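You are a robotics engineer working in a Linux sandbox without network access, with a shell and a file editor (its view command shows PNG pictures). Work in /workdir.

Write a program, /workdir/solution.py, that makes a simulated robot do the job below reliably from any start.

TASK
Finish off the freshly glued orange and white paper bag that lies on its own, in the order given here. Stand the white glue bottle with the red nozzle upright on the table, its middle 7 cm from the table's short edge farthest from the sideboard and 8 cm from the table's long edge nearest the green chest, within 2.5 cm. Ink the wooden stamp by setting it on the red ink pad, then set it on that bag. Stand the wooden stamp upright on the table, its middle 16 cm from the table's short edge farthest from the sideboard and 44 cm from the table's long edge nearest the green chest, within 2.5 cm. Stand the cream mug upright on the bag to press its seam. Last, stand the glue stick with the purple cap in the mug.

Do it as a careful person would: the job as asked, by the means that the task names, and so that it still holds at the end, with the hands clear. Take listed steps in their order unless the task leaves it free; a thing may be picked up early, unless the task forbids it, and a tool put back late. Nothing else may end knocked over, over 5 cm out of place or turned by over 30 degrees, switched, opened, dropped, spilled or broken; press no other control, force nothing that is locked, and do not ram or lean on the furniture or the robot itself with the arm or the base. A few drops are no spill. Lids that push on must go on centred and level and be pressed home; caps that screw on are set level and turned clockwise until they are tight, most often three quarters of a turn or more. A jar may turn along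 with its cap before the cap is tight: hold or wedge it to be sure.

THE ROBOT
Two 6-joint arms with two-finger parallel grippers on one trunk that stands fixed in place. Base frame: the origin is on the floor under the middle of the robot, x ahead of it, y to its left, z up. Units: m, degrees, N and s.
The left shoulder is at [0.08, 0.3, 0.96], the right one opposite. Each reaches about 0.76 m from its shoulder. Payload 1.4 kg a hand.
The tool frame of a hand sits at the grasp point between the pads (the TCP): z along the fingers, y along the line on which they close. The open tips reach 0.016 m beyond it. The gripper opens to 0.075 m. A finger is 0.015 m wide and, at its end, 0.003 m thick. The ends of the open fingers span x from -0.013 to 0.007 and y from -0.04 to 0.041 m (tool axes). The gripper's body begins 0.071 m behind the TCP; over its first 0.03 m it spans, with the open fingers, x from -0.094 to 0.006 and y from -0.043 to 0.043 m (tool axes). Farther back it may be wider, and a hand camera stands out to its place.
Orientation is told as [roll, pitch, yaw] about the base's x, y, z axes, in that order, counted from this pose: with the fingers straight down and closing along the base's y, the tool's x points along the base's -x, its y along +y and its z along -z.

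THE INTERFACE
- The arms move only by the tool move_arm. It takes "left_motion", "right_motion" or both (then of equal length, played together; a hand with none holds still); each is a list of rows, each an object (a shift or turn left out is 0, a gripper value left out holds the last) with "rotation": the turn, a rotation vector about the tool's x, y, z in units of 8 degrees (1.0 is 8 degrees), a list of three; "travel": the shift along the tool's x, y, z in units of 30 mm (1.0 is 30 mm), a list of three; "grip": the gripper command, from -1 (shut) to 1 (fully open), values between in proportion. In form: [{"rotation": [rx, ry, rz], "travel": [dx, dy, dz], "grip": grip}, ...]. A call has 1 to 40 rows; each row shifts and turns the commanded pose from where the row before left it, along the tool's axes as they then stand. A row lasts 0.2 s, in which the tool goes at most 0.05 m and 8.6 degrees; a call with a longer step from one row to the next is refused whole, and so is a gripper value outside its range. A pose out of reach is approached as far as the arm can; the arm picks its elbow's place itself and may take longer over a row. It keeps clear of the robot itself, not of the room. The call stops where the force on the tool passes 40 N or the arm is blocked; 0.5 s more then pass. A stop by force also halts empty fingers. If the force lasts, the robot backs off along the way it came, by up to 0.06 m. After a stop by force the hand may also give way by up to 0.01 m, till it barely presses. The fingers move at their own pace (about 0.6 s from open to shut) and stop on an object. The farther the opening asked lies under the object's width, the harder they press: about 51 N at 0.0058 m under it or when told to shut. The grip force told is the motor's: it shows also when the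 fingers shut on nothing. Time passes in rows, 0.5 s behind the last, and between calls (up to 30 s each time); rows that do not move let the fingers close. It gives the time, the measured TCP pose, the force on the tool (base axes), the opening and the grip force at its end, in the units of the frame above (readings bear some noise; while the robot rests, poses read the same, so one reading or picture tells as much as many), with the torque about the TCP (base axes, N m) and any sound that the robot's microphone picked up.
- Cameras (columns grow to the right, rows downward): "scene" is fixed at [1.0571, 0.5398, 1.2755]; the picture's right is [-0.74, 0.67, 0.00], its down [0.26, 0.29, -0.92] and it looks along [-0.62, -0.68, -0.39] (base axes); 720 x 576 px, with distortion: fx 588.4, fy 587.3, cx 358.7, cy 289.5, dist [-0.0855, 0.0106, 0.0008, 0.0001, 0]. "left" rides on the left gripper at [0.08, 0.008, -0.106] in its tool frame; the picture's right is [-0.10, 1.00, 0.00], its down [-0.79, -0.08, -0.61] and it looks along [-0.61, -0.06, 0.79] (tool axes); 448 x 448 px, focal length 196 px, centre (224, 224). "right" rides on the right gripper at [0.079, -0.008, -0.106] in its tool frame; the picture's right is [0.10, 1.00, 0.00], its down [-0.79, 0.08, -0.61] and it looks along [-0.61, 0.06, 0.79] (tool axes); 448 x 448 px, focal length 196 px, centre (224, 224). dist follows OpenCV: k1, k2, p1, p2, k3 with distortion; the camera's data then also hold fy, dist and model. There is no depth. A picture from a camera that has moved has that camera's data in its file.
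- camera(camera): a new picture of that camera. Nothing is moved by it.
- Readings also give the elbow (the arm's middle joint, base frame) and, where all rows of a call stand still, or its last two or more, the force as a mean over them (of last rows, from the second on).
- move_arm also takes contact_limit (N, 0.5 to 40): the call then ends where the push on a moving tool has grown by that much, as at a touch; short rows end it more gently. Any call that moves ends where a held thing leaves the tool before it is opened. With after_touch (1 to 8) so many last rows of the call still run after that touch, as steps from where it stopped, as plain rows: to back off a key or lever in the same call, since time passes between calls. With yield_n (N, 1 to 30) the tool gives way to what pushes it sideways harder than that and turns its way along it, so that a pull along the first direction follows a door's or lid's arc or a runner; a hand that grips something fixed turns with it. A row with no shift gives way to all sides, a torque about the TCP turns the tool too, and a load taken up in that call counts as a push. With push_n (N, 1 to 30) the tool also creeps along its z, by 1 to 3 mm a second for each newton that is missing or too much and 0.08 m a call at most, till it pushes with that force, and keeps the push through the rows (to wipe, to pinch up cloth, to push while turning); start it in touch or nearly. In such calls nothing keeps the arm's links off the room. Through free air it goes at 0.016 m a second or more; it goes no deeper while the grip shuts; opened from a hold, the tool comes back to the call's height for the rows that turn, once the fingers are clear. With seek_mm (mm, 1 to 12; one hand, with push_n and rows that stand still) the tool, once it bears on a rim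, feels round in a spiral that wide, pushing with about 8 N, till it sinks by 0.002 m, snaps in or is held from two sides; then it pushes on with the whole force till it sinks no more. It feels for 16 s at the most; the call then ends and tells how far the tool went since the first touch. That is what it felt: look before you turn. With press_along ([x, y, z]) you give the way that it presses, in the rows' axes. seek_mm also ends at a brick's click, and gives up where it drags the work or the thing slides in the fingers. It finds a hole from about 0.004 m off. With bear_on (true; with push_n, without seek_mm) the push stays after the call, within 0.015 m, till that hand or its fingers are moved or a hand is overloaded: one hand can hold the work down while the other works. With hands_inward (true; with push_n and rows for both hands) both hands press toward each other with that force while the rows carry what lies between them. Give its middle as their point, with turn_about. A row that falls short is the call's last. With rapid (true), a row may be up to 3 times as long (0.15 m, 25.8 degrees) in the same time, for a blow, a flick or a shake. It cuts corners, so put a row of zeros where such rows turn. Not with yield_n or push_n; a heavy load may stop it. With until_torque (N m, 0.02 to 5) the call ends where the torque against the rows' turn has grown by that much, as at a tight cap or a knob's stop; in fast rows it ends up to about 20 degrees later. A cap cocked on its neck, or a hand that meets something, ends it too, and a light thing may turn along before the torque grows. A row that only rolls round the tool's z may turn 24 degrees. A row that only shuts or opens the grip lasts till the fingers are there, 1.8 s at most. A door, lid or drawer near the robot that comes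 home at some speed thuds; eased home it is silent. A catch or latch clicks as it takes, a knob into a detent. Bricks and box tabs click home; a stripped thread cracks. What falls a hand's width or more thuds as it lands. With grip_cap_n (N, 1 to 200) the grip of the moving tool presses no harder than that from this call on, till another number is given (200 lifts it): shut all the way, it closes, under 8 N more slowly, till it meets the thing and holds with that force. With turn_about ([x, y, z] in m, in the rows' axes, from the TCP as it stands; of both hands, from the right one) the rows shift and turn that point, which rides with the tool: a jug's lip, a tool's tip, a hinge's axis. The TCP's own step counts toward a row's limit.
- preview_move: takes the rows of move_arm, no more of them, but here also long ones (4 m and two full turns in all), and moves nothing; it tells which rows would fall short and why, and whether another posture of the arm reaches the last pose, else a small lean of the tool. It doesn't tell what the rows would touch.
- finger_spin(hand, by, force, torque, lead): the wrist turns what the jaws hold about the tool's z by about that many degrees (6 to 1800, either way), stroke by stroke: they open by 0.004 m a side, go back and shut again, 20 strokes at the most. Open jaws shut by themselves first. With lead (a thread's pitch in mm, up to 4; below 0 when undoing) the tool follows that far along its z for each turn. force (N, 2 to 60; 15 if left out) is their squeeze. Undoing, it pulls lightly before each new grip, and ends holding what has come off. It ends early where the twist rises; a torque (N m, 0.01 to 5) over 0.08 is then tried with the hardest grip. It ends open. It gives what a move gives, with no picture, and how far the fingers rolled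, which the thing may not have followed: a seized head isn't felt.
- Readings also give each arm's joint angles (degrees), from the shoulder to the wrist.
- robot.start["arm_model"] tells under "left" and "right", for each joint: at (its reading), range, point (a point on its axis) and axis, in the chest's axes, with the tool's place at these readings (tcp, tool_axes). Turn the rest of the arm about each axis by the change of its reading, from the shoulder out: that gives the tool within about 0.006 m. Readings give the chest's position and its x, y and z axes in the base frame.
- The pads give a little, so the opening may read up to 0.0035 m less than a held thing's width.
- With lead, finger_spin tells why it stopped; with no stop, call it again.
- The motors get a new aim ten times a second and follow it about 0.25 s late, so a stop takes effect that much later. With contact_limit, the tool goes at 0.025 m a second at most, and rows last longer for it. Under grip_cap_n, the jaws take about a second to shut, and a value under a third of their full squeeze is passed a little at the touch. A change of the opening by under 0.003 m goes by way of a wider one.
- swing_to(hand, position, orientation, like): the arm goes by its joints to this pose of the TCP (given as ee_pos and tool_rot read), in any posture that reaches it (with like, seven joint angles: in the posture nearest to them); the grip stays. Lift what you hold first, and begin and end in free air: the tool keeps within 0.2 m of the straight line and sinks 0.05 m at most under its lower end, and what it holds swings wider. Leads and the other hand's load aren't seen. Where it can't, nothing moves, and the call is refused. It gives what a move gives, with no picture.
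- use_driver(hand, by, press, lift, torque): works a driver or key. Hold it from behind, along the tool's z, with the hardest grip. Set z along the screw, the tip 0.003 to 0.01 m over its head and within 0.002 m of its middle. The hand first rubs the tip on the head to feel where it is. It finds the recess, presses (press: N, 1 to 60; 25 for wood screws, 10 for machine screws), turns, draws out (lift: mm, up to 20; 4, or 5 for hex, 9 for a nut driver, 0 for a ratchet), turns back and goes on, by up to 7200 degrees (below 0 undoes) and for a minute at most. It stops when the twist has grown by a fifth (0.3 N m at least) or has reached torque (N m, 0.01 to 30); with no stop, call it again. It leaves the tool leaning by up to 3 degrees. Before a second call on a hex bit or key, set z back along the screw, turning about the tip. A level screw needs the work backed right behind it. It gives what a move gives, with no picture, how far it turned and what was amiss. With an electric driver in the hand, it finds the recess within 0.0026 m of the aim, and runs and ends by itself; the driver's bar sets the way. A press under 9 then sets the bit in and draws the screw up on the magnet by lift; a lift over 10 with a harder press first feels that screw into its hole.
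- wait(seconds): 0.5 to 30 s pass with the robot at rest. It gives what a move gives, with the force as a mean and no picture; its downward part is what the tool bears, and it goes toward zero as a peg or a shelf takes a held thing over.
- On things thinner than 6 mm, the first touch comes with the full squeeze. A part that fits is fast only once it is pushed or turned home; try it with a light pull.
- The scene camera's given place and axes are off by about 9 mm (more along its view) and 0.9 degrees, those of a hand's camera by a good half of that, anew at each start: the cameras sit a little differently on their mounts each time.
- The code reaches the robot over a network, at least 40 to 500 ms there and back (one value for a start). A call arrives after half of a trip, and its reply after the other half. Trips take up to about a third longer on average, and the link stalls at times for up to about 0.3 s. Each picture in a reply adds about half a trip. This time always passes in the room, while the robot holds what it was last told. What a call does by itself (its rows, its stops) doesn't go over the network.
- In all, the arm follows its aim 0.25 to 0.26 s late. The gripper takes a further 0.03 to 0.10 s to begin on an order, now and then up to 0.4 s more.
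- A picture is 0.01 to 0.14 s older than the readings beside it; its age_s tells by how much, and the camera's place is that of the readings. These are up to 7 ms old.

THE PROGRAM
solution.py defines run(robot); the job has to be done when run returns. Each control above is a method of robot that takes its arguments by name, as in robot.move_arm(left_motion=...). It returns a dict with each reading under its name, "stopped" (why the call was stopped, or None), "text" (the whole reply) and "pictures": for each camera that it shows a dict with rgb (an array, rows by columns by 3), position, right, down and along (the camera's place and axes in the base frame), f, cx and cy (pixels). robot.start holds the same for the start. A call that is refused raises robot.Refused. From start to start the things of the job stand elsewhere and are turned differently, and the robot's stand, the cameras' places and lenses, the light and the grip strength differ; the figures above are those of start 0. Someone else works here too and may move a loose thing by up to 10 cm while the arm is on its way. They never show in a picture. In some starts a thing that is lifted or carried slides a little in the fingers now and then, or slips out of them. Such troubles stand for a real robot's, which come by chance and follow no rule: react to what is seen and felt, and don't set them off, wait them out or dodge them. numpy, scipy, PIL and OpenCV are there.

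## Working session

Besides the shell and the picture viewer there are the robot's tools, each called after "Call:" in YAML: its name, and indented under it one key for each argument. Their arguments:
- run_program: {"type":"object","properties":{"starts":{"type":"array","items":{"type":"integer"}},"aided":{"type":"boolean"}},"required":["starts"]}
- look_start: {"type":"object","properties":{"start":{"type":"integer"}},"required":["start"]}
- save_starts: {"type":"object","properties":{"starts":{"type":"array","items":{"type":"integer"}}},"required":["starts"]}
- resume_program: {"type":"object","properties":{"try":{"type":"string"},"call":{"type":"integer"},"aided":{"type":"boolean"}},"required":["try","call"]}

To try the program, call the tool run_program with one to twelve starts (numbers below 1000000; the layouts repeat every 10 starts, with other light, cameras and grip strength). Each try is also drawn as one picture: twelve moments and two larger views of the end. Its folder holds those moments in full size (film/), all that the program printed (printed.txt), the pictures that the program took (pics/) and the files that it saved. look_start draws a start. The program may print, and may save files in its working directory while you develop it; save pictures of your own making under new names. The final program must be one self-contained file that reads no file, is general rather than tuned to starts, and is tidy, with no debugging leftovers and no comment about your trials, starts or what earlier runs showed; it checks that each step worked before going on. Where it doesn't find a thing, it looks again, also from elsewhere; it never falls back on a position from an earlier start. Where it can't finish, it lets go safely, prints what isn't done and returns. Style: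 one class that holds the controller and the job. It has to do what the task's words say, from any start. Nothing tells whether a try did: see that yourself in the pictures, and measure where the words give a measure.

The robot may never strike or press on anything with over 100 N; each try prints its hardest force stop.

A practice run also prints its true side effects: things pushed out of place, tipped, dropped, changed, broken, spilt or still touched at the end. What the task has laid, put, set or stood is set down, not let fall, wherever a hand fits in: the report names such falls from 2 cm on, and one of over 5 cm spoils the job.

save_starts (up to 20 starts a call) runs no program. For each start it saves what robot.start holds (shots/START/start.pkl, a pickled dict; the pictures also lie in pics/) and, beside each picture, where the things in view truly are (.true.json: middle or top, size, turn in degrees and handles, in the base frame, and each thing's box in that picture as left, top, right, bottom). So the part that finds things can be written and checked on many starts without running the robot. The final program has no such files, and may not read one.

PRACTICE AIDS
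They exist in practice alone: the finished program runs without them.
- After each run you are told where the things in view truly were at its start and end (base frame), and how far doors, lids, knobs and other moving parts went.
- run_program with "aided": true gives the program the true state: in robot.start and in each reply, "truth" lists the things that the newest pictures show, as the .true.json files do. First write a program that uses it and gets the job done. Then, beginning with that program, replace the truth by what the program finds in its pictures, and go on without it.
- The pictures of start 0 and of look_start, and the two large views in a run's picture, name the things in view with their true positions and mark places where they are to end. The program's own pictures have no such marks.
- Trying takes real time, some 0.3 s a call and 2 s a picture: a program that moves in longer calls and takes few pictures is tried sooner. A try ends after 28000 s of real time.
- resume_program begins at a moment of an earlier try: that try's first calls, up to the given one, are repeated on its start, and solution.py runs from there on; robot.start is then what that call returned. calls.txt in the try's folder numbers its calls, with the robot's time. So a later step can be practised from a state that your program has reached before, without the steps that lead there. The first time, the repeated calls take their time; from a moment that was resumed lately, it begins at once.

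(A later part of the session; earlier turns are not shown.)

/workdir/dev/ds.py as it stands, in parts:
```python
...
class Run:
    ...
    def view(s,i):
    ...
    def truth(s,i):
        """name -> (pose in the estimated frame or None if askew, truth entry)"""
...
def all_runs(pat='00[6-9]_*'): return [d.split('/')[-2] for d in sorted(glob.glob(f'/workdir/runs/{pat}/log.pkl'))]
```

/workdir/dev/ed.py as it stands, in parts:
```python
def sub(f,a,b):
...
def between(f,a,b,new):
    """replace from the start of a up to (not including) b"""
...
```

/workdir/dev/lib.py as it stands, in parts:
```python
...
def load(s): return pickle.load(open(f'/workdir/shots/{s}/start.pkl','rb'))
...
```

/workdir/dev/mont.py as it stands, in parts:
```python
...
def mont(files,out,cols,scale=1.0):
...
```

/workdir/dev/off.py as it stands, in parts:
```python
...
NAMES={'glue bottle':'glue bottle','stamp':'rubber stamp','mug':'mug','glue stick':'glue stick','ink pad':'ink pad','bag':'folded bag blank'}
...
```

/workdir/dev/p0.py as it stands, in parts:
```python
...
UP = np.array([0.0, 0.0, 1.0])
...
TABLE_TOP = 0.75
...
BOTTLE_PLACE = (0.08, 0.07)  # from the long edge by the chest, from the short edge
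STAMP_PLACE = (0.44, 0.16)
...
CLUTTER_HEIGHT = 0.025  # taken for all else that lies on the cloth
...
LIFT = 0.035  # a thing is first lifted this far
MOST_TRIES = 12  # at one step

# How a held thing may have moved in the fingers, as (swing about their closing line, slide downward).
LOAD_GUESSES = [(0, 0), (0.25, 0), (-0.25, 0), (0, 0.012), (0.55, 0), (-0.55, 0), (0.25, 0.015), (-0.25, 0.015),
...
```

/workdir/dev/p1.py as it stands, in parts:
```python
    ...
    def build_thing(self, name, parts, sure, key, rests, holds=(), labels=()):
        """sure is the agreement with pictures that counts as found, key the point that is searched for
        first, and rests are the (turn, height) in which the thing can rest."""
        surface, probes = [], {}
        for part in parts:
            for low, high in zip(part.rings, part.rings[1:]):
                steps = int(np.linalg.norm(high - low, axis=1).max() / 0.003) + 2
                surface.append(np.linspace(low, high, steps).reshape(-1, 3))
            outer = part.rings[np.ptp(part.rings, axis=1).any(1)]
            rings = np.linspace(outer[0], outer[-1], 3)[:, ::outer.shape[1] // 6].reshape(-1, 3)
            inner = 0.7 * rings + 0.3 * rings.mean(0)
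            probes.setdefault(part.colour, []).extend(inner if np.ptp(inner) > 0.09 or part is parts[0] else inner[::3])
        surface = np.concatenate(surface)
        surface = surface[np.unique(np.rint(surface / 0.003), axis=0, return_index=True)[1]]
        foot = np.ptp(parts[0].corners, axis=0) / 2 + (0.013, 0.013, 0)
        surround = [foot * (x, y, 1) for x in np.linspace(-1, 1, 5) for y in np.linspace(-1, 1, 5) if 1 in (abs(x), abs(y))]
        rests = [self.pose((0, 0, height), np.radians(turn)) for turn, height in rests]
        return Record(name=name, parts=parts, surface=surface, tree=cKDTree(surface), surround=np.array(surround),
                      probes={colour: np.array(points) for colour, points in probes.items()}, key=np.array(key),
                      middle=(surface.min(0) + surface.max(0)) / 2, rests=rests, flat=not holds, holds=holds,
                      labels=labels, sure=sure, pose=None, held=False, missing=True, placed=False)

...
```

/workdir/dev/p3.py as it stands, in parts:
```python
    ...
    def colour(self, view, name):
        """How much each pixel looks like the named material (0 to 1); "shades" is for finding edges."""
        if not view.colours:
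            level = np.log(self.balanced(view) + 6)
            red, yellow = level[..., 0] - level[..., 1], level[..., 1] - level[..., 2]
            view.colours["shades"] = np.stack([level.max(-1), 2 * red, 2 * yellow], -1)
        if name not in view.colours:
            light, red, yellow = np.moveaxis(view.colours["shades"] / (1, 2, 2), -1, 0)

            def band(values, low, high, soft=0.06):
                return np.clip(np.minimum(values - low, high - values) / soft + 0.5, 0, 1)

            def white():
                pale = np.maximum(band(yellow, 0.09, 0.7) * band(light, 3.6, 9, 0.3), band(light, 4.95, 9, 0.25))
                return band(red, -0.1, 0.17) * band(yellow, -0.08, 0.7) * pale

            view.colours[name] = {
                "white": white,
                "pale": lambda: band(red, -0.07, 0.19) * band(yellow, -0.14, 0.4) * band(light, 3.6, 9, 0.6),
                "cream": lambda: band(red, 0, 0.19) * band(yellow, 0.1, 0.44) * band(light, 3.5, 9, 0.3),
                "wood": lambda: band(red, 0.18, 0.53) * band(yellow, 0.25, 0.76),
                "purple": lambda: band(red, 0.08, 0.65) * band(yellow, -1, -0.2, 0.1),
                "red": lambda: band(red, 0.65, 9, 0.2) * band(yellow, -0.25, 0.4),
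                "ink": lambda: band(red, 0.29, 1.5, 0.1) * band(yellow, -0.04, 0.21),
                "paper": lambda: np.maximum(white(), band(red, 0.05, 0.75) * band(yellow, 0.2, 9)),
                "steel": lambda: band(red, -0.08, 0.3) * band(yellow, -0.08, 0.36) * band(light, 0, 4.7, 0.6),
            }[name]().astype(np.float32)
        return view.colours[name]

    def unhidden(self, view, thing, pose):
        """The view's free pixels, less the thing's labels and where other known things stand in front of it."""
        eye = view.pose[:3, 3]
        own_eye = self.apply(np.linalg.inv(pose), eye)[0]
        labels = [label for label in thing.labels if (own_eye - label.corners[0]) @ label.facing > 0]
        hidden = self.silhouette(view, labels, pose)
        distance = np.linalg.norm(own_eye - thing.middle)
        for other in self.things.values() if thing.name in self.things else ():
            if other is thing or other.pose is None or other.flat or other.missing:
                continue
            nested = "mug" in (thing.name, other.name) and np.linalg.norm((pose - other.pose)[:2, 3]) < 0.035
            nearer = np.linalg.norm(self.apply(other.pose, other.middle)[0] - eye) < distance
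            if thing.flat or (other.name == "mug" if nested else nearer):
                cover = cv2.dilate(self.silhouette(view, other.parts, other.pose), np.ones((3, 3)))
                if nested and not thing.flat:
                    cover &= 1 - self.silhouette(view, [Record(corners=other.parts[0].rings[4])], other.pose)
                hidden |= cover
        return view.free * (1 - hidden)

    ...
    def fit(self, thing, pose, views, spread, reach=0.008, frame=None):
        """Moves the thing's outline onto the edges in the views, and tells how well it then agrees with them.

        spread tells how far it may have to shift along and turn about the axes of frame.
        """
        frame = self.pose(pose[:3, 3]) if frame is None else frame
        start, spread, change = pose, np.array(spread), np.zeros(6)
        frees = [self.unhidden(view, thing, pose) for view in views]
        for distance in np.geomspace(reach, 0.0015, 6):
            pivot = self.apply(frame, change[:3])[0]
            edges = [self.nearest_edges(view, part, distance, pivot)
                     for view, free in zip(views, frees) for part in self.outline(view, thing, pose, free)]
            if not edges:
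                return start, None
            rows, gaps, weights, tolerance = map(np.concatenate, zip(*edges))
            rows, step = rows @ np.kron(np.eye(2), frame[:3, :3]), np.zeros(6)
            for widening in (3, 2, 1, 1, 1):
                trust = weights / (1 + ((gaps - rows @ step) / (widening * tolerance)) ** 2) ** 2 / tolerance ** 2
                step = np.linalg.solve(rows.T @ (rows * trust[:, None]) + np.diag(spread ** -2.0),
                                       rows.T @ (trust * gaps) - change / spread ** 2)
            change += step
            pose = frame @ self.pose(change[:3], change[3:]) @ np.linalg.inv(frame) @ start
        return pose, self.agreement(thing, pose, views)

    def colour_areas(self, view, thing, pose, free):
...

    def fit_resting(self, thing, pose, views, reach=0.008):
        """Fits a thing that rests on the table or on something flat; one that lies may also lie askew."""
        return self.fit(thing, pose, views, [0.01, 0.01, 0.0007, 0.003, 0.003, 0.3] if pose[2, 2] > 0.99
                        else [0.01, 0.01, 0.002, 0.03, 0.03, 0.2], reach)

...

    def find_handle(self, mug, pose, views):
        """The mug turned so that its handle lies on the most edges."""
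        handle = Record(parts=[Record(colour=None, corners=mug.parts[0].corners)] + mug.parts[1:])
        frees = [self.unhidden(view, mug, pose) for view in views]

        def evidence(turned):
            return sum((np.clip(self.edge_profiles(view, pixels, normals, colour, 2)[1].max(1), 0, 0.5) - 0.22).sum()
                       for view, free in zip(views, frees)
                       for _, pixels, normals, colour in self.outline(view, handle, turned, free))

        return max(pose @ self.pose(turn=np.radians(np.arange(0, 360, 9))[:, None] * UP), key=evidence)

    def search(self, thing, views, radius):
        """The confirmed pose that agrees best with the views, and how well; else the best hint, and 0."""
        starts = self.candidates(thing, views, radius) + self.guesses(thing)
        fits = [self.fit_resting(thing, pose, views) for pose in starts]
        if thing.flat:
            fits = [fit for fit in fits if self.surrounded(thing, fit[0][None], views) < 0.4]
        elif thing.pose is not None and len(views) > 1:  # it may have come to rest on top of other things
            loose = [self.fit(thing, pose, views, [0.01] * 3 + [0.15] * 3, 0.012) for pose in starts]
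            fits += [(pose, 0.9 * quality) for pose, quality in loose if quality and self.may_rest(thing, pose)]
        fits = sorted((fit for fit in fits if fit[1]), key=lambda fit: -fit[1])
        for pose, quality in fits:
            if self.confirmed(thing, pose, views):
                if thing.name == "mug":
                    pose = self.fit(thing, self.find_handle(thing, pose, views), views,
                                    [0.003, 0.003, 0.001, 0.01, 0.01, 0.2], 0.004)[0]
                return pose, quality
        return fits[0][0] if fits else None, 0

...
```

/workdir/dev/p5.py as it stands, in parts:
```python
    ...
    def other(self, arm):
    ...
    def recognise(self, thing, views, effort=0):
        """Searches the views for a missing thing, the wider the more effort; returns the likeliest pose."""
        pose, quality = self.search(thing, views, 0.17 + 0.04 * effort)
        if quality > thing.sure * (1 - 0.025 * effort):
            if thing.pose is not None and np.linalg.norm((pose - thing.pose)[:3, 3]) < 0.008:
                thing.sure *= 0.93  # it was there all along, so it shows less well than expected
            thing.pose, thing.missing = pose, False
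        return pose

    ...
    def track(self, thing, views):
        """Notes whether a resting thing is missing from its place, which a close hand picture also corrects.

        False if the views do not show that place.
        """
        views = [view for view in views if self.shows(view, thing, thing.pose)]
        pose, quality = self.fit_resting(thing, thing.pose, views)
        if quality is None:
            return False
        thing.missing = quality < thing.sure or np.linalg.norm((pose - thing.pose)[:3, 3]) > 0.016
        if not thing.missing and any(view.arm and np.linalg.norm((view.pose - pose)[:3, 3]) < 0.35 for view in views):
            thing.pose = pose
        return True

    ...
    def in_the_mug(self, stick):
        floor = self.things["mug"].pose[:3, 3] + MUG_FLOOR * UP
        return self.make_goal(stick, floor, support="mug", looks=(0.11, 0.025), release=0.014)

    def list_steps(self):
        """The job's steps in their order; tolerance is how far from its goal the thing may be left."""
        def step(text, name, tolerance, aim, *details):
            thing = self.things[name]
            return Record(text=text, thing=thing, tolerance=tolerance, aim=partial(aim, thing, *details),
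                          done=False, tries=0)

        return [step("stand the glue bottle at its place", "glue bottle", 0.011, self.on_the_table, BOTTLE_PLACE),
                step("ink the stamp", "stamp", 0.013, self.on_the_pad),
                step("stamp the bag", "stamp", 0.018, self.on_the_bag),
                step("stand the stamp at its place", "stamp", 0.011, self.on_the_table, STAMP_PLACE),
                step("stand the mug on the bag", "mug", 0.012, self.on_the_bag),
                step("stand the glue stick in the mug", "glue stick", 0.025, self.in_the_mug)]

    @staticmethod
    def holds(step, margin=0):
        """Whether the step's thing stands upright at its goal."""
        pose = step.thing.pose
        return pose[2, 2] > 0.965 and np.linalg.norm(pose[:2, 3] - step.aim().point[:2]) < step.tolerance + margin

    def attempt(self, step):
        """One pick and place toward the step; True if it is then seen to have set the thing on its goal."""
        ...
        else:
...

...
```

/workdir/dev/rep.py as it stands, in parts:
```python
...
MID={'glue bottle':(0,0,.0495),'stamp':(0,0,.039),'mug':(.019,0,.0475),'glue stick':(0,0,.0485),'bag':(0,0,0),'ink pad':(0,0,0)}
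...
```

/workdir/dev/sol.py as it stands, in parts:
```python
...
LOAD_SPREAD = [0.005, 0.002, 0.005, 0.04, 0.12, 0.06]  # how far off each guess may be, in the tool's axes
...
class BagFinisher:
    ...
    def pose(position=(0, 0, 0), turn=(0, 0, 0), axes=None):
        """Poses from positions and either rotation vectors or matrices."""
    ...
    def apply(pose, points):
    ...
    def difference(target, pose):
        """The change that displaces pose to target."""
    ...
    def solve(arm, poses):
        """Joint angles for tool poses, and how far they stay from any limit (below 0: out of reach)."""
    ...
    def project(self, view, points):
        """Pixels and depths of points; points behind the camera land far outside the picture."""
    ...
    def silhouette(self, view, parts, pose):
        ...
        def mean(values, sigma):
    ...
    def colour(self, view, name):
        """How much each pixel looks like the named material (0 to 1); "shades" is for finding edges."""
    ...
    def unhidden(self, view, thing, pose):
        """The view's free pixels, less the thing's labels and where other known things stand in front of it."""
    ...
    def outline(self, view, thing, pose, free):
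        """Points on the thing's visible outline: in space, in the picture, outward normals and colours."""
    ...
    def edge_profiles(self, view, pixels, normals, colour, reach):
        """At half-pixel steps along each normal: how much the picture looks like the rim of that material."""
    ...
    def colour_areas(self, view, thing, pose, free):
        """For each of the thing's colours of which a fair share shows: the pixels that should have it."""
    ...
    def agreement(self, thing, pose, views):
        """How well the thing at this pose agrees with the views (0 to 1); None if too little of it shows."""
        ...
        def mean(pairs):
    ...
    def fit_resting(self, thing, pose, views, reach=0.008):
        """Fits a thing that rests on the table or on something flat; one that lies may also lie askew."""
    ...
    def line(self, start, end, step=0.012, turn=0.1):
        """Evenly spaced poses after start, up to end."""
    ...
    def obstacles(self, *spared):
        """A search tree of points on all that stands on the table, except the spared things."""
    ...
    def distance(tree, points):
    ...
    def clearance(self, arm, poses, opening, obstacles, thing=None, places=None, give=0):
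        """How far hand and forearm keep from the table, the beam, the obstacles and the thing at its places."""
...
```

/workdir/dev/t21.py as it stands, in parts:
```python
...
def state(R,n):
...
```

View /workdir/dev/a1.png

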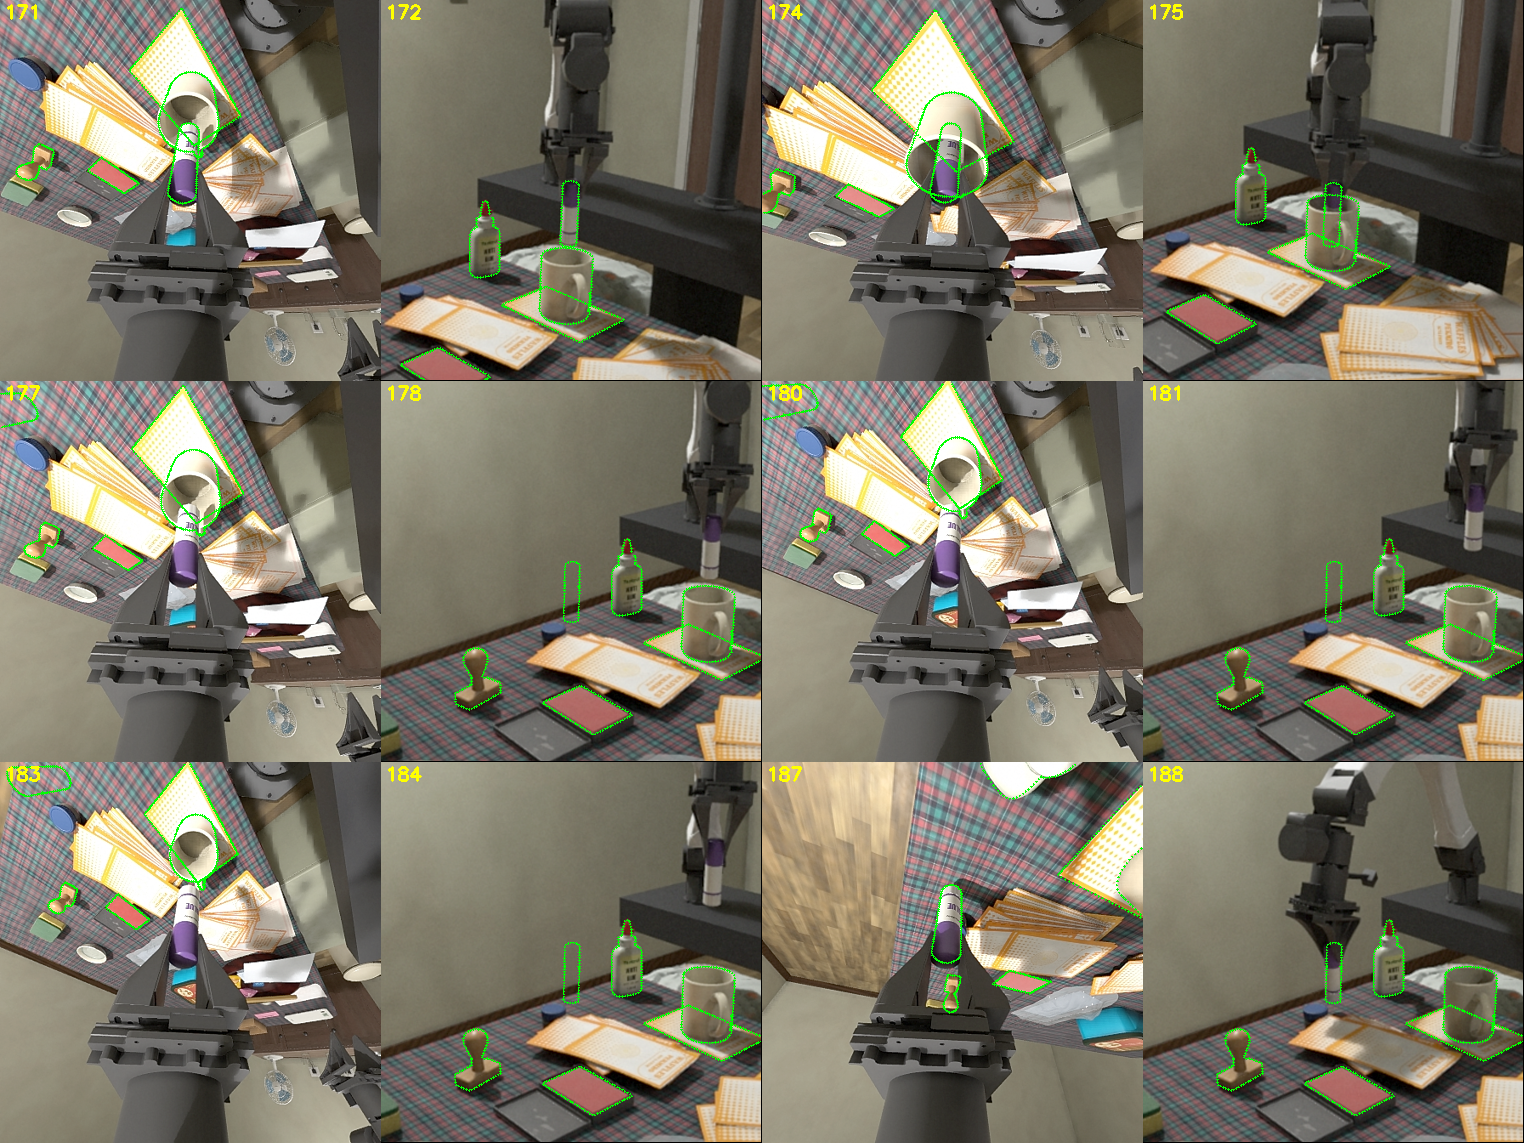

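```bash
cd /workdir && cat dev/t21.py dev/t15.py dev/t15r.py dev/ed.py dev/build.sh
```

```text
from ds import *
def state(R,n):
    B=R.B
    for k,t in B.things.items(): t.pose=n['poses'][k].copy(); t.held=False
    B.map_cloth(R.survey); 
    for k,t in B.things.items(): t.pose=R.n0['poses'][k].copy()
    B.map_clutter()
    for k,t in B.things.items(): t.pose=n['poses'][k].copy()
    return B
if __name__=='__main__':
    R=Run('007_start104'); n=[n for n in R.notes if n['name']=='carry' and n['n']>=212][0]; print(mm(n['poses']['mug'][:3,3]), {k:mm(p[:3,3]) for k,p in n['poses'].items()}); print([mm(m['poses']['mug'][:3,3]) for m in R.notes if m['name']=='check_load' and m['n']==212])
    B=R.B
    for g in ([216,217],[219,220],[219,223,224],[223,227,228]):
        for k,t in B.things.items(): t.pose=n['poses'][k].copy()
        t=B.things['mug']; t.missing=True; t0=time.time(); P,q=B.search(t,[R.view(i) for i in g],.17); print(g,round(q,2),mm(B.apply(P,np.array(MID['mug']))[0]-B.apply(R.G,np.array([.619,-.229,.8]))[0]),np.degrees(np.arccos(min(P[2,2],1))).round(),round(time.time()-t0,1))
    R=Run('007_start108'); n=[n for n in R.notes if n['name']=='carry' and n['r'] is None][0]; B=state(R,n); h=[h for h in HANDS if n['grasps'][h] is not None][0]; arm=B.arms[h]; t=B.things['glue bottle']; t.held=True; G=n['grasps'][h]; tool=n['tools'][h]
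    print(n['n'],h,mm(tool[:3,3]),mm(G[:3,3]),G[:3,2].round(2).tolist(),mm(B.apply(t.pose,t.surface)[:,2].min()))
    for goal in [B.on_the_table(t,BOTTLE_PLACE)]+[B.make_goal(t,s,rest=r) for r in (0,1) for s in B.free_spots(t)[:4]]:
        pl=B.placings(t,arm,t.holds[0],G,t.pose,goal); print(mm(goal.point),len(goal.poses),len(pl),[B.carry_route(t,arm,G,tool,p.pose,goal) is not None for p in pl[:8]])
    print('clear',B.clearance(arm,tool[None],.053,B.obstacles(t.name)),B.solve(arm,tool)[1])
from ds import *
# tracking from the true place (should stay) and from a place 1.5-10 cm off (should follow or report missing)
rng=np.random.default_rng(1); rows=[]; part=int(sys.argv[1])
for run in sys.argv[2:] or all_runs():
    R=Run(run); B=R.B
    G=[[i-1,i] for i in R.idx if R.vn[i]['r']['cam']=='scene' and i-1 in R.vn]; used={j for g in G for j in g}; G+=[[i] for i in R.idx if i not in used]
    for g in G[part::4]:
        V=[R.view(i) for i in g]; i=g[-1]; T=R.truth(i); h=R.held(i)
        for k,t in B.things.items():
            if T[k][0] is None or k==h or not(k in('bag','ink pad') or T[k][1]['foot_top_z'][0]<.766 or k=='glue bottle' and T[k][1]['tilt']>80): continue
            for d in (0,rng.uniform(.015,.04),rng.uniform(.04,.1)):
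                for n,x in B.things.items(): x.pose=T[n][0] if T[n][0] is not None and n!=h else R.vn[i]['poses'][n]; x.missing=False
                a=rng.uniform(0,7); t.pose=B.shifted(t.pose,d*np.array([np.cos(a),np.sin(a),0])); t0=time.time()
                q=B.fit_resting(t,t.pose,[v for v in V if B.shows(v,t,t.pose)])[1]; seen=B.track(t,V)
                rows.append((run,i,k,len(g),d,q,seen,t.missing,np.linalg.norm(B.apply(t.pose,t.middle)-B.apply(T[k][0],t.middle)),time.time()-t0))
pickle.dump(rows,open(f'/tmp/t15_{part}.pkl','wb'))
from ds import *
np.set_printoptions(precision=2)
rows=[r for f in glob.glob('/tmp/t15_*.pkl') for r in pickle.load(open(f,'rb'))]
for k in NAMES:
    for nm,f in (('stay',lambda r:r[4]==0),('near',lambda r:0<r[4]<.04),('far',lambda r:r[4]>=.04)):
        x=[r for r in rows if r[2]==k and f(r) and r[6]]; bad=[r for r in x if not r[7] and r[8]>.013]
        print(k[-6:],nm,len(x),'missing',sum(r[7] for r in x),'wrong',len(bad),'q',np.percentile([r[5] for r in x],[0,3,10,50] if nm=='stay' else [50,90,100]),f't{np.mean([r[9] for r in x]):.1f}',[(r[0][-3:],r[1],r[3],round(float(r[5]),2),int(r[8]*1000)) for r in (bad+[r for r in x if r[7] and nm=='stay'])[:3]])
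def sub(f,a,b):
    f='/workdir/dev/'+f; s=open(f).read(); assert s.count(a)==1,(f,s.count(a),a); open(f,'w').write(s.replace(a,b))
def between(f,a,b,new):
    """replace from the start of a up to (not including) b"""
    f='/workdir/dev/'+f; s=open(f).read(); i=s.index(a); j=s.index(b,i+1) if b else len(s); open(f,'w').write(s[:i]+new+s[j:])
#!/bin/bash
cd /workdir/dev; cat p0.py p1.py p2.py p3.py $(ls p4.py p5.py 2>/dev/null) > sol.py
if [ "$1" = log ]; then cat sol.py logtail.py > ../solution.py; elif [ "$1" = final ]; then cp sol.py ../solution.py; fi
```

```bash
cd /workdir/dev && export OMP_NUM_THREADS=1 OPENBLAS_NUM_THREADS=1 && cat > t22.py <<'E'
from t21 import *
# why still_fits failed
for run in ('008_start105','008_start109','008_start118'):
    R=Run(run); B=None
    for j,n in enumerate(R.notes):
        if n['name']=='still_fits' and not n['r']:
            pl=[m for m in R.notes[:j] if m['name']=='plan_next'][-1]; r=pl['r']; B=state(R,n); t=B.things[r['thing']]; arm=B.arms[r['hand']]
            planned=pl['poses'][t.name]@r['grasp']; target=t.pose@r['grasp']; ch=B.difference(target,planned); path=B.line(n['tools'][r['hand']],target)
            print(run,n['n'],'change',mm(ch[:3]),np.degrees(ch[3:]),'gaps',mm(B.clearance(arm,path,.06,B.obstacles(t.name),t,t.pose)),'slack',mm(B.solve(arm,path)[1]),n['missing'])
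E
timeout 500 python t22.py & (rm -f /tmp/t15_*; timeout 550 python t15.py 0 008_start106 008_start103 008_start114 008_start110; python t15r.py); wait
```

```text
008_start105 171 change [-1 -1 0] [ -0.    0.  -15.8] gaps [40 40 37 29 21 18 18 18] slack [337 348 358 366 374 380 386 390] []
008_start109 153 change [-1 0 0] [ -0.    0.  -11.5] gaps [40 40 33 26 20 18 18 18] slack [295 297 299 300 299 298 296 293] []
008_start118 215 change [1 0 0] [  0.   -0.  -12.8] gaps [40 40 33 25 19 18 18] slack [358 404 431 439 407 374 342] []
008_start118 224 change [-1 -1 1] [-0.   0.1 16.5] gaps [18 18] slack [359 290] []
008_start118 234 change [-2 0 0] [ 0.   0.  12.5] gaps [18 18] slack [461 464] []
bottle stay 52 missing 0 wrong 0 q [0.66 0.74 0.76 0.8 ] t0.1 []
bottle near 53 missing 49 wrong 3 q [0.14 0.79 0.89] t0.1 [('106', 129, 2, 0.71, 34), ('103', 69, 2, 0.79, 18), ('110', 174, 2, 0.89, 25)]
bottle far 56 missing 56 wrong 0 q [0.05 0.11 0.27] t0.1 []
stamp stay 50 missing 0 wrong 0 q [0.68 0.71 0.77 0.82] t0.1 []
stamp near 50 missing 49 wrong 1 q [0.15 0.83 0.93] t0.1 [('103', 280, 2, 0.79, 18)]
stamp far 51 missing 51 wrong 0 q [0.03 0.13 0.22] t0.1 []
mug stay 53 missing 6 wrong 0 q [0.54 0.55 0.61 0.83] t0.1 [('106', 251, 2, 0.54, 0), ('106', 265, 2, 0.56, 0), ('106', 278, 2, 0.57, 0)]
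mug near 53 missing 50 wrong 3 q [0.36 0.86 0.98] t0.1 [('103', 207, 2, 0.64, 18), ('110', 24, 2, 0.87, 15), ('110', 44, 2, 0.9, 17)]
mug far 53 missing 53 wrong 0 q [0.13 0.29 0.36] t0.1 []
 stick stay 45 missing 0 wrong 0 q [0.6  0.66 0.7  0.8 ] t0.1 []
 stick near 44 missing 39 wrong 4 q [0.12 0.77 0.85] t0.1 [('106', 129, 2, 0.62, 16), ('103', 107, 2, 0.78, 22), ('103', 186, 2, 0.51, 22)]
 stick far 43 missing 43 wrong 0 q [0.04 0.15 0.26] t0.1 []
nk pad stay 58 missing 0 wrong 0 q [0.85 0.92 0.94 0.96] t0.1 []
nk pad near 58 missing 55 wrong 1 q [0.35 0.87 0.96] t0.1 [('103', 247, 2, 0.95, 20)]
nk pad far 57 missing 57 wrong 0 q [0.06 0.26 0.39] t0.1 []
bag stay 53 missing 0 wrong 0 q [0.94 0.95 0.96 0.98] t0.1 []
bag near 54 missing 50 wrong 1 q [0.6  0.98 0.99] t0.1 [('103', 186, 2, 0.98, 15)]
bag far 53 missing 53 wrong 0 q [0.28 0.44 0.63] t0.1 []
```

```bash
cd /workdir/dev && export OMP_NUM_THREADS=1 OPENBLAS_NUM_THREADS=1 && cat > t23.py <<'E'
from ds import *
np.set_printoptions(precision=2)
ims=[]
for run,ids in (('008_start106',[174,175,224,250,251,265]),('008_start103',[68,69])):
    R=Run(run); B=R.B
    for i in ids:
        v=R.view(i); T=R.truth(i)
        for n,x in B.things.items(): x.pose=R.vn[i]['poses'][n]; x.missing=False
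        t=B.things['mug']; P,q=B.fit_resting(t,T['mug'][0],[v]); free=B.unhidden(v,t,P)
        e=np.concatenate([B.edge_profiles(v,px,nr,c,1)[1].max(1) for _,px,nr,c in B.outline(v,t,P,free)])
        for c,a in B.colour_areas(v,t,P,free):
            sh=B.colour(v,'shades')[a>0]/(1,2,2)
            print(run,i,v.cam,'q %.2f rim %.2f col %.2f'%(q,np.clip(e/.35,0,1).mean(),(a*B.colour(v,c)).sum()/a.sum()),*[np.percentile(sh[:,k],[10,50,90]) for k in range(3)])
        c=B.project(v,B.apply(P,t.middle))[0][0].astype(int); s=np.s_[max(c[1]-70,0):max(c[1]-70,0)+140,max(c[0]-70,0):max(c[0]-70,0)+140]
        a=v.rgb[s][...,::-1]; b=cv2.cvtColor(np.uint8(255*B.colour(v,'cream')[s]),cv2.COLOR_GRAY2BGR); ims+=[cv2.resize(x,(280,280)) for x in (a,b)]
mont(ims,'a.png',4)
E
timeout 500 python t23.py
```

```text
008_start106 174 right q 0.53 rim 0.75 col 0.71 [4.25 5.05 5.57] [0.01 0.09 0.32] [-0.46  0.18  0.27]
008_start106 175 scene q 0.68 rim 0.91 col 0.75 [4.14 4.65 5.03] [0.07 0.14 0.22] [0.13 0.25 0.33]
008_start106 224 right q 0.63 rim 0.86 col 0.74 [4.13 4.78 5.27] [0.06 0.12 0.28] [-0.26  0.2   0.31]
008_start106 250 right q 0.47 rim 0.75 col 0.62 [4.08 5.16 5.56] [0.   0.08 0.25] [-0.33  0.15  0.32]
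008_start106 251 scene q 0.63 rim 0.89 col 0.71 [4.3  4.68 5.06] [0.08 0.14 0.23] [0.11 0.25 0.33]
008_start106 265 scene q 0.63 rim 0.89 col 0.71 [4.31 4.67 5.05] [0.08 0.14 0.23] [0.11 0.25 0.33]
008_start103 68 right q 0.33 rim 0.58 col 0.58 [3.7  4.47 4.86] [0.09 0.18 0.24] [0.21 0.31 0.36]
008_start103 69 scene q 0.83 rim 0.89 col 0.94 [4.26 4.73 5.18] [0.08 0.12 0.15] [0.18 0.29 0.35]
```

View /workdir/dev/a.png

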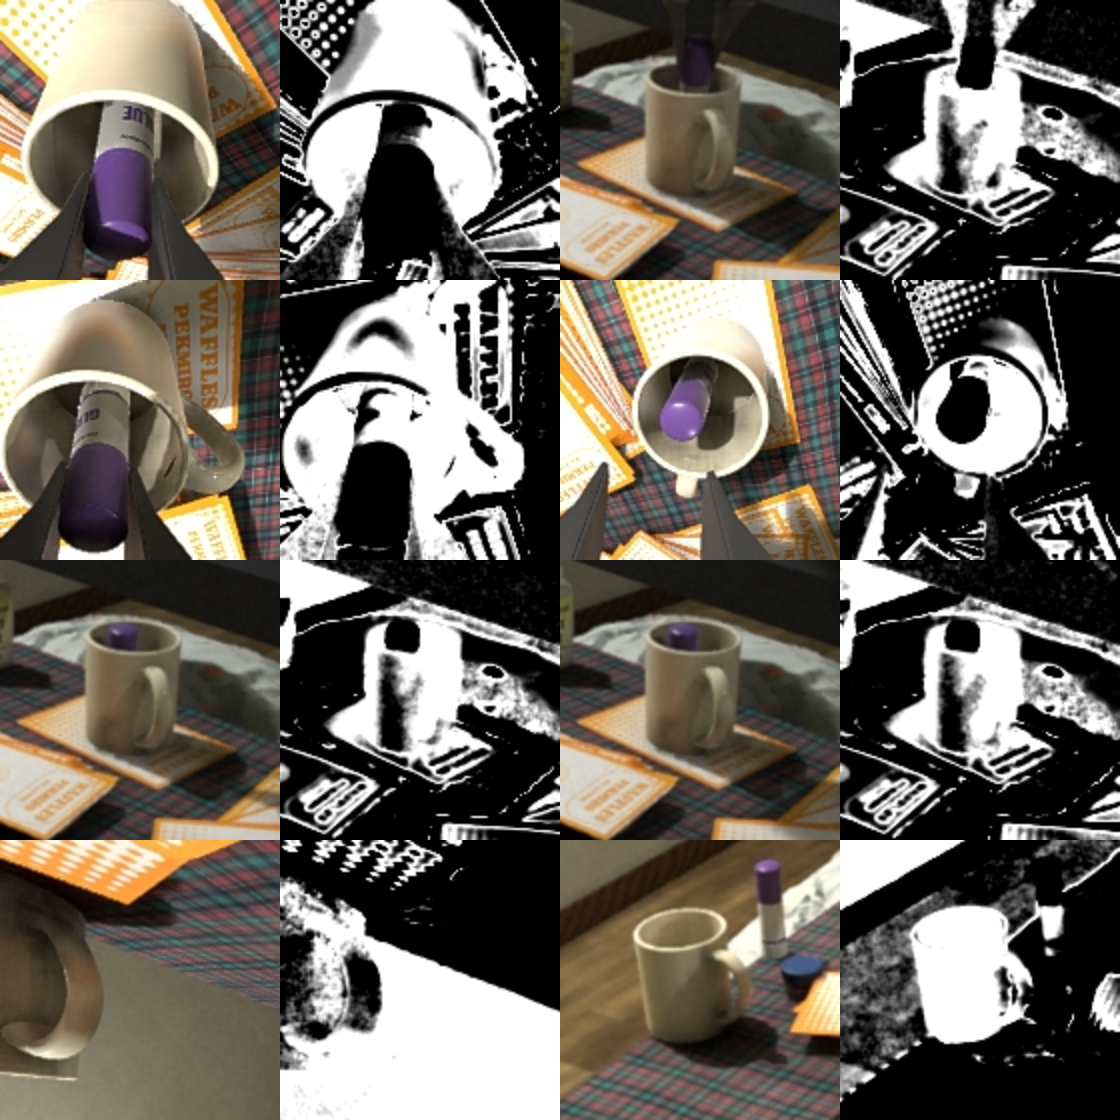

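```bash
cd /workdir/dev && mkdir -p old3 && cp p?.py old3/ && cat > e1.py <<'E'
from ed import *
sub('p3.py','''"cream": lambda: band(red, 0, 0.19) * band(yellow, 0.1, 0.44) * band(light, 3.5, 9, 0.3),''',
'''"cream": lambda: band(red, -0.02, 0.23) * band(yellow, -0.06, 0.44) * band(light, 3.5, 9, 0.3)
                * np.maximum(band(yellow, 0.1, 9), 0.6 * band(light, 5.45, 9, 0.1)),''')
sub('p3.py','''            if thing.flat or (other.name == "mug" if nested else nearer):
                cover = cv2.dilate(self.silhouette(view, other.parts, other.pose), np.ones((3, 3)))
                if nested and not thing.flat:''','''            if thing.flat or nested or nearer:
                cover = cv2.dilate(self.silhouette(view, other.parts, other.pose), np.ones((3, 3)))
                if nested and other.name == "mug" and not thing.flat:''')
between('p3.py','    def fit_resting','    def find_handle','''    def fit_resting(self, thing, pose, views):
        """Fits a thing that rests on the table or on something flat; one that lies may also lie askew."""
        spin = 0.001 if thing.round else 0.3
        return self.fit(thing, pose, views, [0.01, 0.01, 0.0007, 0.003, 0.003, spin] if pose[2, 2] > 0.99
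                        else [0.01, 0.01, 0.002, 0.03, 0.03, 0.2])

    def may_rest(self, thing, pose):
        return -0.004 < self.apply(pose, thing.surface)[:, 2].min() - TABLE_TOP < CLUTTER_HEIGHT

    def pierces_mug(self, thing, pose):
        """Whether the thing at this pose would pass through the mug's wall."""
        mug = self.things["mug"]
        if thing is mug or thing.flat or mug.missing:
            return False
        core = self.apply(np.linalg.inv(mug.pose) @ pose, np.linspace(0.015 * UP, thing.key, 20))
        return self.distance(mug.tree, core).min() < 0.005

''')
sub('p3.py','''fits = sorted((fit for fit in fits if fit[1]), key=lambda fit: -fit[1])''','''fits = sorted((fit for fit in fits if fit[1] and not self.pierces_mug(thing, fit[0])), key=lambda fit: -fit[1])''')
sub('p1.py','''labels=labels, sure=sure,''','''round=np.ptp(np.ptp(surface[:, :2], axis=0)) < 0.005, labels=labels, sure=sure,
                     ''')
sub('p0.py','''MOST_TRIES = 12  # at one step
''','''MOST_TRIES = 12  # at one step
STILL_THERE = 0.8  # this share of the agreement that finds a thing is enough at its known place
''')
between('p5.py','        if quality > thing.sure * (1 - 0.025 * effort):','        return pose\n','''        unmoved = quality and thing.pose is not None and np.linalg.norm((pose - thing.pose)[:3, 3]) < 0.008
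        if quality > thing.sure * (STILL_THERE if unmoved else 1 - 0.025 * effort):
            thing.pose, thing.missing = pose, False
''')
sub('p5.py','thing.missing = quality < thing.sure or','thing.missing = quality < STILL_THERE * thing.sure or')
sub('p5.py','looks=(0.11, 0.025)','looks=(0.112, 0.102)')
between('p5.py','    def list_steps','    def attempt','''    def list_steps(self):
        """The job's steps in their order, with how far from its goal and from upright each thing may be left."""
        def step(text, name, tolerance, aim, *details, lean=0.26):
            thing = self.things[name]
            return Record(text=text, thing=thing, tolerance=tolerance, lean=lean, aim=partial(aim, thing, *details),
                          done=False, tries=0)

        return [step("stand the glue bottle at its place", "glue bottle", 0.011, self.on_the_table, BOTTLE_PLACE),
                step("ink the stamp", "stamp", 0.013, self.on_the_pad),
                step("stamp the bag", "stamp", 0.018, self.on_the_bag),
                step("stand the stamp at its place", "stamp", 0.011, self.on_the_table, STAMP_PLACE),
                step("stand the mug on the bag", "mug", 0.012, self.on_the_bag),
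                step("stand the glue stick in the mug", "glue stick", 0.028, self.in_the_mug, lean=0.6)]

    def holds(self, step, margin=0):
        """Whether the step's thing stands at its goal."""
        pose = step.thing.pose
        offset = (self.apply(pose, step.thing.key)[0] - step.aim().point)[:2]
        return pose[2, 2] > np.cos(step.lean) and np.linalg.norm(offset) < step.tolerance + margin

''')
E
python e1.py && ./build.sh && cat t16.py && cat t3.py
```

```text
from ds import *
# check_load on logged pictures, from the logged grasp and from grasps that are off as after a slide or swing
res={}; rng=np.random.default_rng(0)
for run in sys.argv[1:] or all_runs():
    R=Run(run); B=R.B; B.feel_load=lambda *a,**k:0
    for j,n in enumerate(R.notes):
        if n['name']!='check_load': continue
        tv=[m for m in R.notes[:j] if m['name']=='take_view'][-2:]; h=tv[0]['r']['cam']; G=tv[0]['grasps'][h]; k=n['thing'] or tv[0]['thing']
        if k is None or G is None or n['grasps'][h] is None: continue
        V=[R.view(m['n']-1) for m in tv]; t=B.things[k]; tr=R.truth(V[1].i)[k][1]
        for nm,x in B.things.items(): x.pose=n['poses'][nm]
        tool=V[0].origin; arm=B.arms[h]; arm.load=t
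        for nm,sw,sl in (('same',0,0),('small',rng.uniform(-.25,.25),rng.uniform(0,.012)),('big',rng.uniform(-.7,.7),rng.uniform(0,.025))):
            arm.grasp=np.linalg.inv(B.pose(turn=(0,-sw,0))@np.linalg.inv(tool)@B.shifted(tool,sl*UP)@np.linalg.inv(G)); t0=time.time(); B.check_load(arm,V); P=tool@np.linalg.inv(arm.grasp); q=B.agreement(t,P,V)
            e=B.apply(P,np.array(MID[k]))[0]-B.apply(R.G,np.array(tr['centre']))[0]; dt=np.degrees(np.arccos(min(P[2,2],1)))-tr['tilt']
            res.setdefault((k,nm),[]).append((np.linalg.norm(e[:2])*1000,abs(e[2])*1000,abs(dt),q or 0,time.time()-t0))
            if abs(dt)>5 or np.linalg.norm(e)>.008: print(run[-3:],n['n'],k,nm,f'{sw:.2f} {sl:.3f} q{q or 0:.2f} {mm(e)} t{dt:.0f}')
np.set_printoptions(precision=2)
for key,x in res.items(): x=np.array(x); print(*key,len(x),'med',np.median(x,0),'max',x.max(0)[:3],'qmin',x[:,3].min().round(2))
from off import *
import multiprocessing as mp
cv2.setNumThreads(1)
def job(s):
    B,V=pickle.load(open(f'/tmp/cal{s}.pkl','rb')); B.things=B.build_things(); T=layout_truth(s); views=V+B.scenes[-1:]
    B.map_cloth(views); out=f'{s}: '; t=time.time(); D=[]
    for n,th in B.things.items():
        F=[B.fit_resting(th,p,views) for p in B.candidates(th,views,1)]; th.pose,q=B.search(th,views,1); th.missing=False
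        tp=true_pose(T,n); d=B.difference(th.pose,tp); D.append(d[:3])
        wrong=max([f[1] or 0 for f in F if np.linalg.norm(B.apply(f[0],th.middle)-B.apply(tp,th.middle))>.03 or abs(abs(f[0][2,2])-abs(tp[2,2]))>.3],default=0)
        ang=np.degrees(d[5]); 
        if n not in('mug','glue bottle'): ang=(ang+90)%180-90
        if n=='glue bottle': ang=np.degrees(np.arccos(th.pose[:3,2]@tp[:3,2]))+100*(abs(th.pose[2,1])<.8)
        out+=f'{n[-5:]} {q:.2f}/{wrong:.2f} '+(f's{B.surrounded(th,th.pose[None],views)[0]:.2f} ' if th.flat else '')+('BAD ' if np.linalg.norm(d[:3])>.02 else '')
    sc=0; tb=B.find_table(views,B.things['bag'].pose[:3,3]); o,R=table(s); B.table=tb; B.map_clutter()
    g=[(B.apply(tb,np.array([*p,0]))[0]-(o+R@[*p,0]))[:2]*1000 for p in(BOTTLE_PLACE,STAMP_PLACE)]
    out+=f'table {g[0].round()} {g[1].round()} t{time.time()-t:.0f}'
    for v in V+B.scenes: v.colours={}
    pickle.dump((B,V),open(f'/tmp/found{s}.pkl','wb'))
    return out
if __name__=='__main__':
    with mp.Pool(2) as p:
        for o in p.imap(job,RUNS): print(o)
```

```bash
cd /workdir/dev && export OMP_NUM_THREADS=1 OPENBLAS_NUM_THREADS=1 && cat > t24.py <<'E'
from ds import *
# in-hand fits at the first look after a pick (start = nominal grasp): tight and loose priors
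rows=[]; part=int(sys.argv[1])
SP={'none':None,'tight':[.002,.001,.002,.012,.02,.02],'mid':[.003,.0015,.003,.02,.04,.03],'loose':LOAD_SPREAD}
for run in all_runs()[part::2]:
    R=Run(run); B=R.B
    for j,n in enumerate(R.notes):
        if n['name']!='check_load' or not any(m['name']=='pick_up' and m['n']==n['n'] for m in R.notes[j:j+3]): continue
        tv=[m for m in R.notes[:j] if m['name']=='take_view'][-2:]; h=tv[0]['r']['cam']; G=tv[0]['grasps'][h]; k=n['thing'] or tv[0]['thing']
        if k is None or G is None or n['grasps'][h] is None: continue
        V=[R.view(m['n']-1) for m in tv]; t=B.things[k]; tr=R.truth(V[1].i)[k][1]
        for nm,x in B.things.items(): x.pose=n['poses'][nm]
        tool=V[0].origin; out=[]
        for nm,sp in SP.items():
            P=tool@np.linalg.inv(G)
            if sp: P=B.fit(t,P,V,sp,.008,tool)[0]
            q=B.agreement(t,P,V) or 0
            e=B.apply(P,np.array(MID[k]))[0]-B.apply(R.G,np.array(tr['centre']))[0]; dt=np.degrees(np.arccos(min(P[2,2],1)))-tr['tilt']
            out.append((np.linalg.norm(e[:2])*1000,e[2]*1000,dt,q))
        rows.append((run,n['n'],k,tr['tilt'],np.array(out)))
pickle.dump(rows,open(f'/tmp/t24_{part}.pkl','wb'))
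E
cat > t24r.py <<'E'
from ds import *
np.set_printoptions(precision=2)
rows=[r for f in glob.glob('/tmp/t24_*.pkl') for r in pickle.load(open(f,'rb'))]
for k in list(NAMES)[:4]:
    x=np.array([r[4] for r in rows if r[2]==k]); print(k,len(x),'true tilts',[r[3] for r in rows if r[2]==k and 3<r[3]<87])
    for i,nm in enumerate(('none','tight','mid','loose')):
        a=np.abs(x[:,i]); print('  ',nm,'med',np.median(a,0),'max',a.max(0)[:3],'qmin',np.sort(a[:,3])[:2],'ratio max',np.sort(x[:,3,3]/x[:,i,3])[-3:])
E
(timeout 550 python t24.py 0 & timeout 550 python t24.py 1; wait); python t24r.py
```

```text
glue bottle 16 true tilts []
   none med [1.69 1.14 0.32 0.74] max [4.74 4.98 3.03] qmin [0.62 0.7 ] ratio max [1.11 1.13 1.15]
   tight med [1.34 1.1  0.46 0.77] max [4.17 3.43 2.35] qmin [0.68 0.72] ratio max [1.01 1.02 1.02]
   mid med [1.45 1.18 0.61 0.77] max [4.15 3.36 1.79] qmin [0.69 0.72] ratio max [1.01 1.01 1.01]
   loose med [1.59 1.19 0.64 0.77] max [4.18 3.27 2.23] qmin [0.68 0.71] ratio max [1. 1. 1.]
stamp 36 true tilts []
   none med [2.58 1.07 0.41 0.86] max [5.3  3.25 1.71] qmin [0.7  0.72] ratio max [1.14 1.16 1.3 ]
   tight med [2.3  0.88 0.59 0.88] max [4.77 2.95 1.55] qmin [0.7  0.75] ratio max [1.02 1.02 1.03]
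   mid med [2.3  0.96 1.05 0.88] max [4.87 2.99 3.1 ] qmin [0.69 0.74] ratio max [1.01 1.01 1.02]
   loose med [2.21 0.92 1.73 0.89] max [4.58 3.03 4.21] qmin [0.7  0.72] ratio max [1. 1. 1.]
mug 10 true tilts []
   none med [4.   2.56 0.29 0.68] max [7.96 3.6  1.67] qmin [0.49 0.59] ratio max [1.48 1.48 1.81]
   tight med [1.58 1.15 0.47 0.83] max [6.23 1.81 1.55] qmin [0.74 0.76] ratio max [1.03 1.05 1.14]
   mid med [1.24 1.32 0.68 0.84] max [6.42 4.68 1.37] qmin [0.76 0.78] ratio max [1.   1.   1.15]
   loose med [1.47 1.44 1.01 0.85] max [5.43 5.24 1.7 ] qmin [0.78 0.8 ] ratio max [1. 1. 1.]
glue stick 15 true tilts []
   none med [2.95 1.06 0.37 0.77] max [6.86 4.35 0.92] qmin [0.57 0.66] ratio max [1.02 1.04 1.05]
   tight med [3.06 1.09 0.36 0.77] max [6.14 5.   0.76] qmin [0.56 0.67] ratio max [1.02 1.04 1.09]
   mid med [2.89 1.24 0.4  0.77] max [5.97 3.19 1.07] qmin [0.58 0.64] ratio max [1.02 1.03 1.06]
   loose med [2.96 1.27 0.82 0.78] max [6.7  4.29 4.11] qmin [0.55 0.67] ratio max [1. 1. 1.]
```

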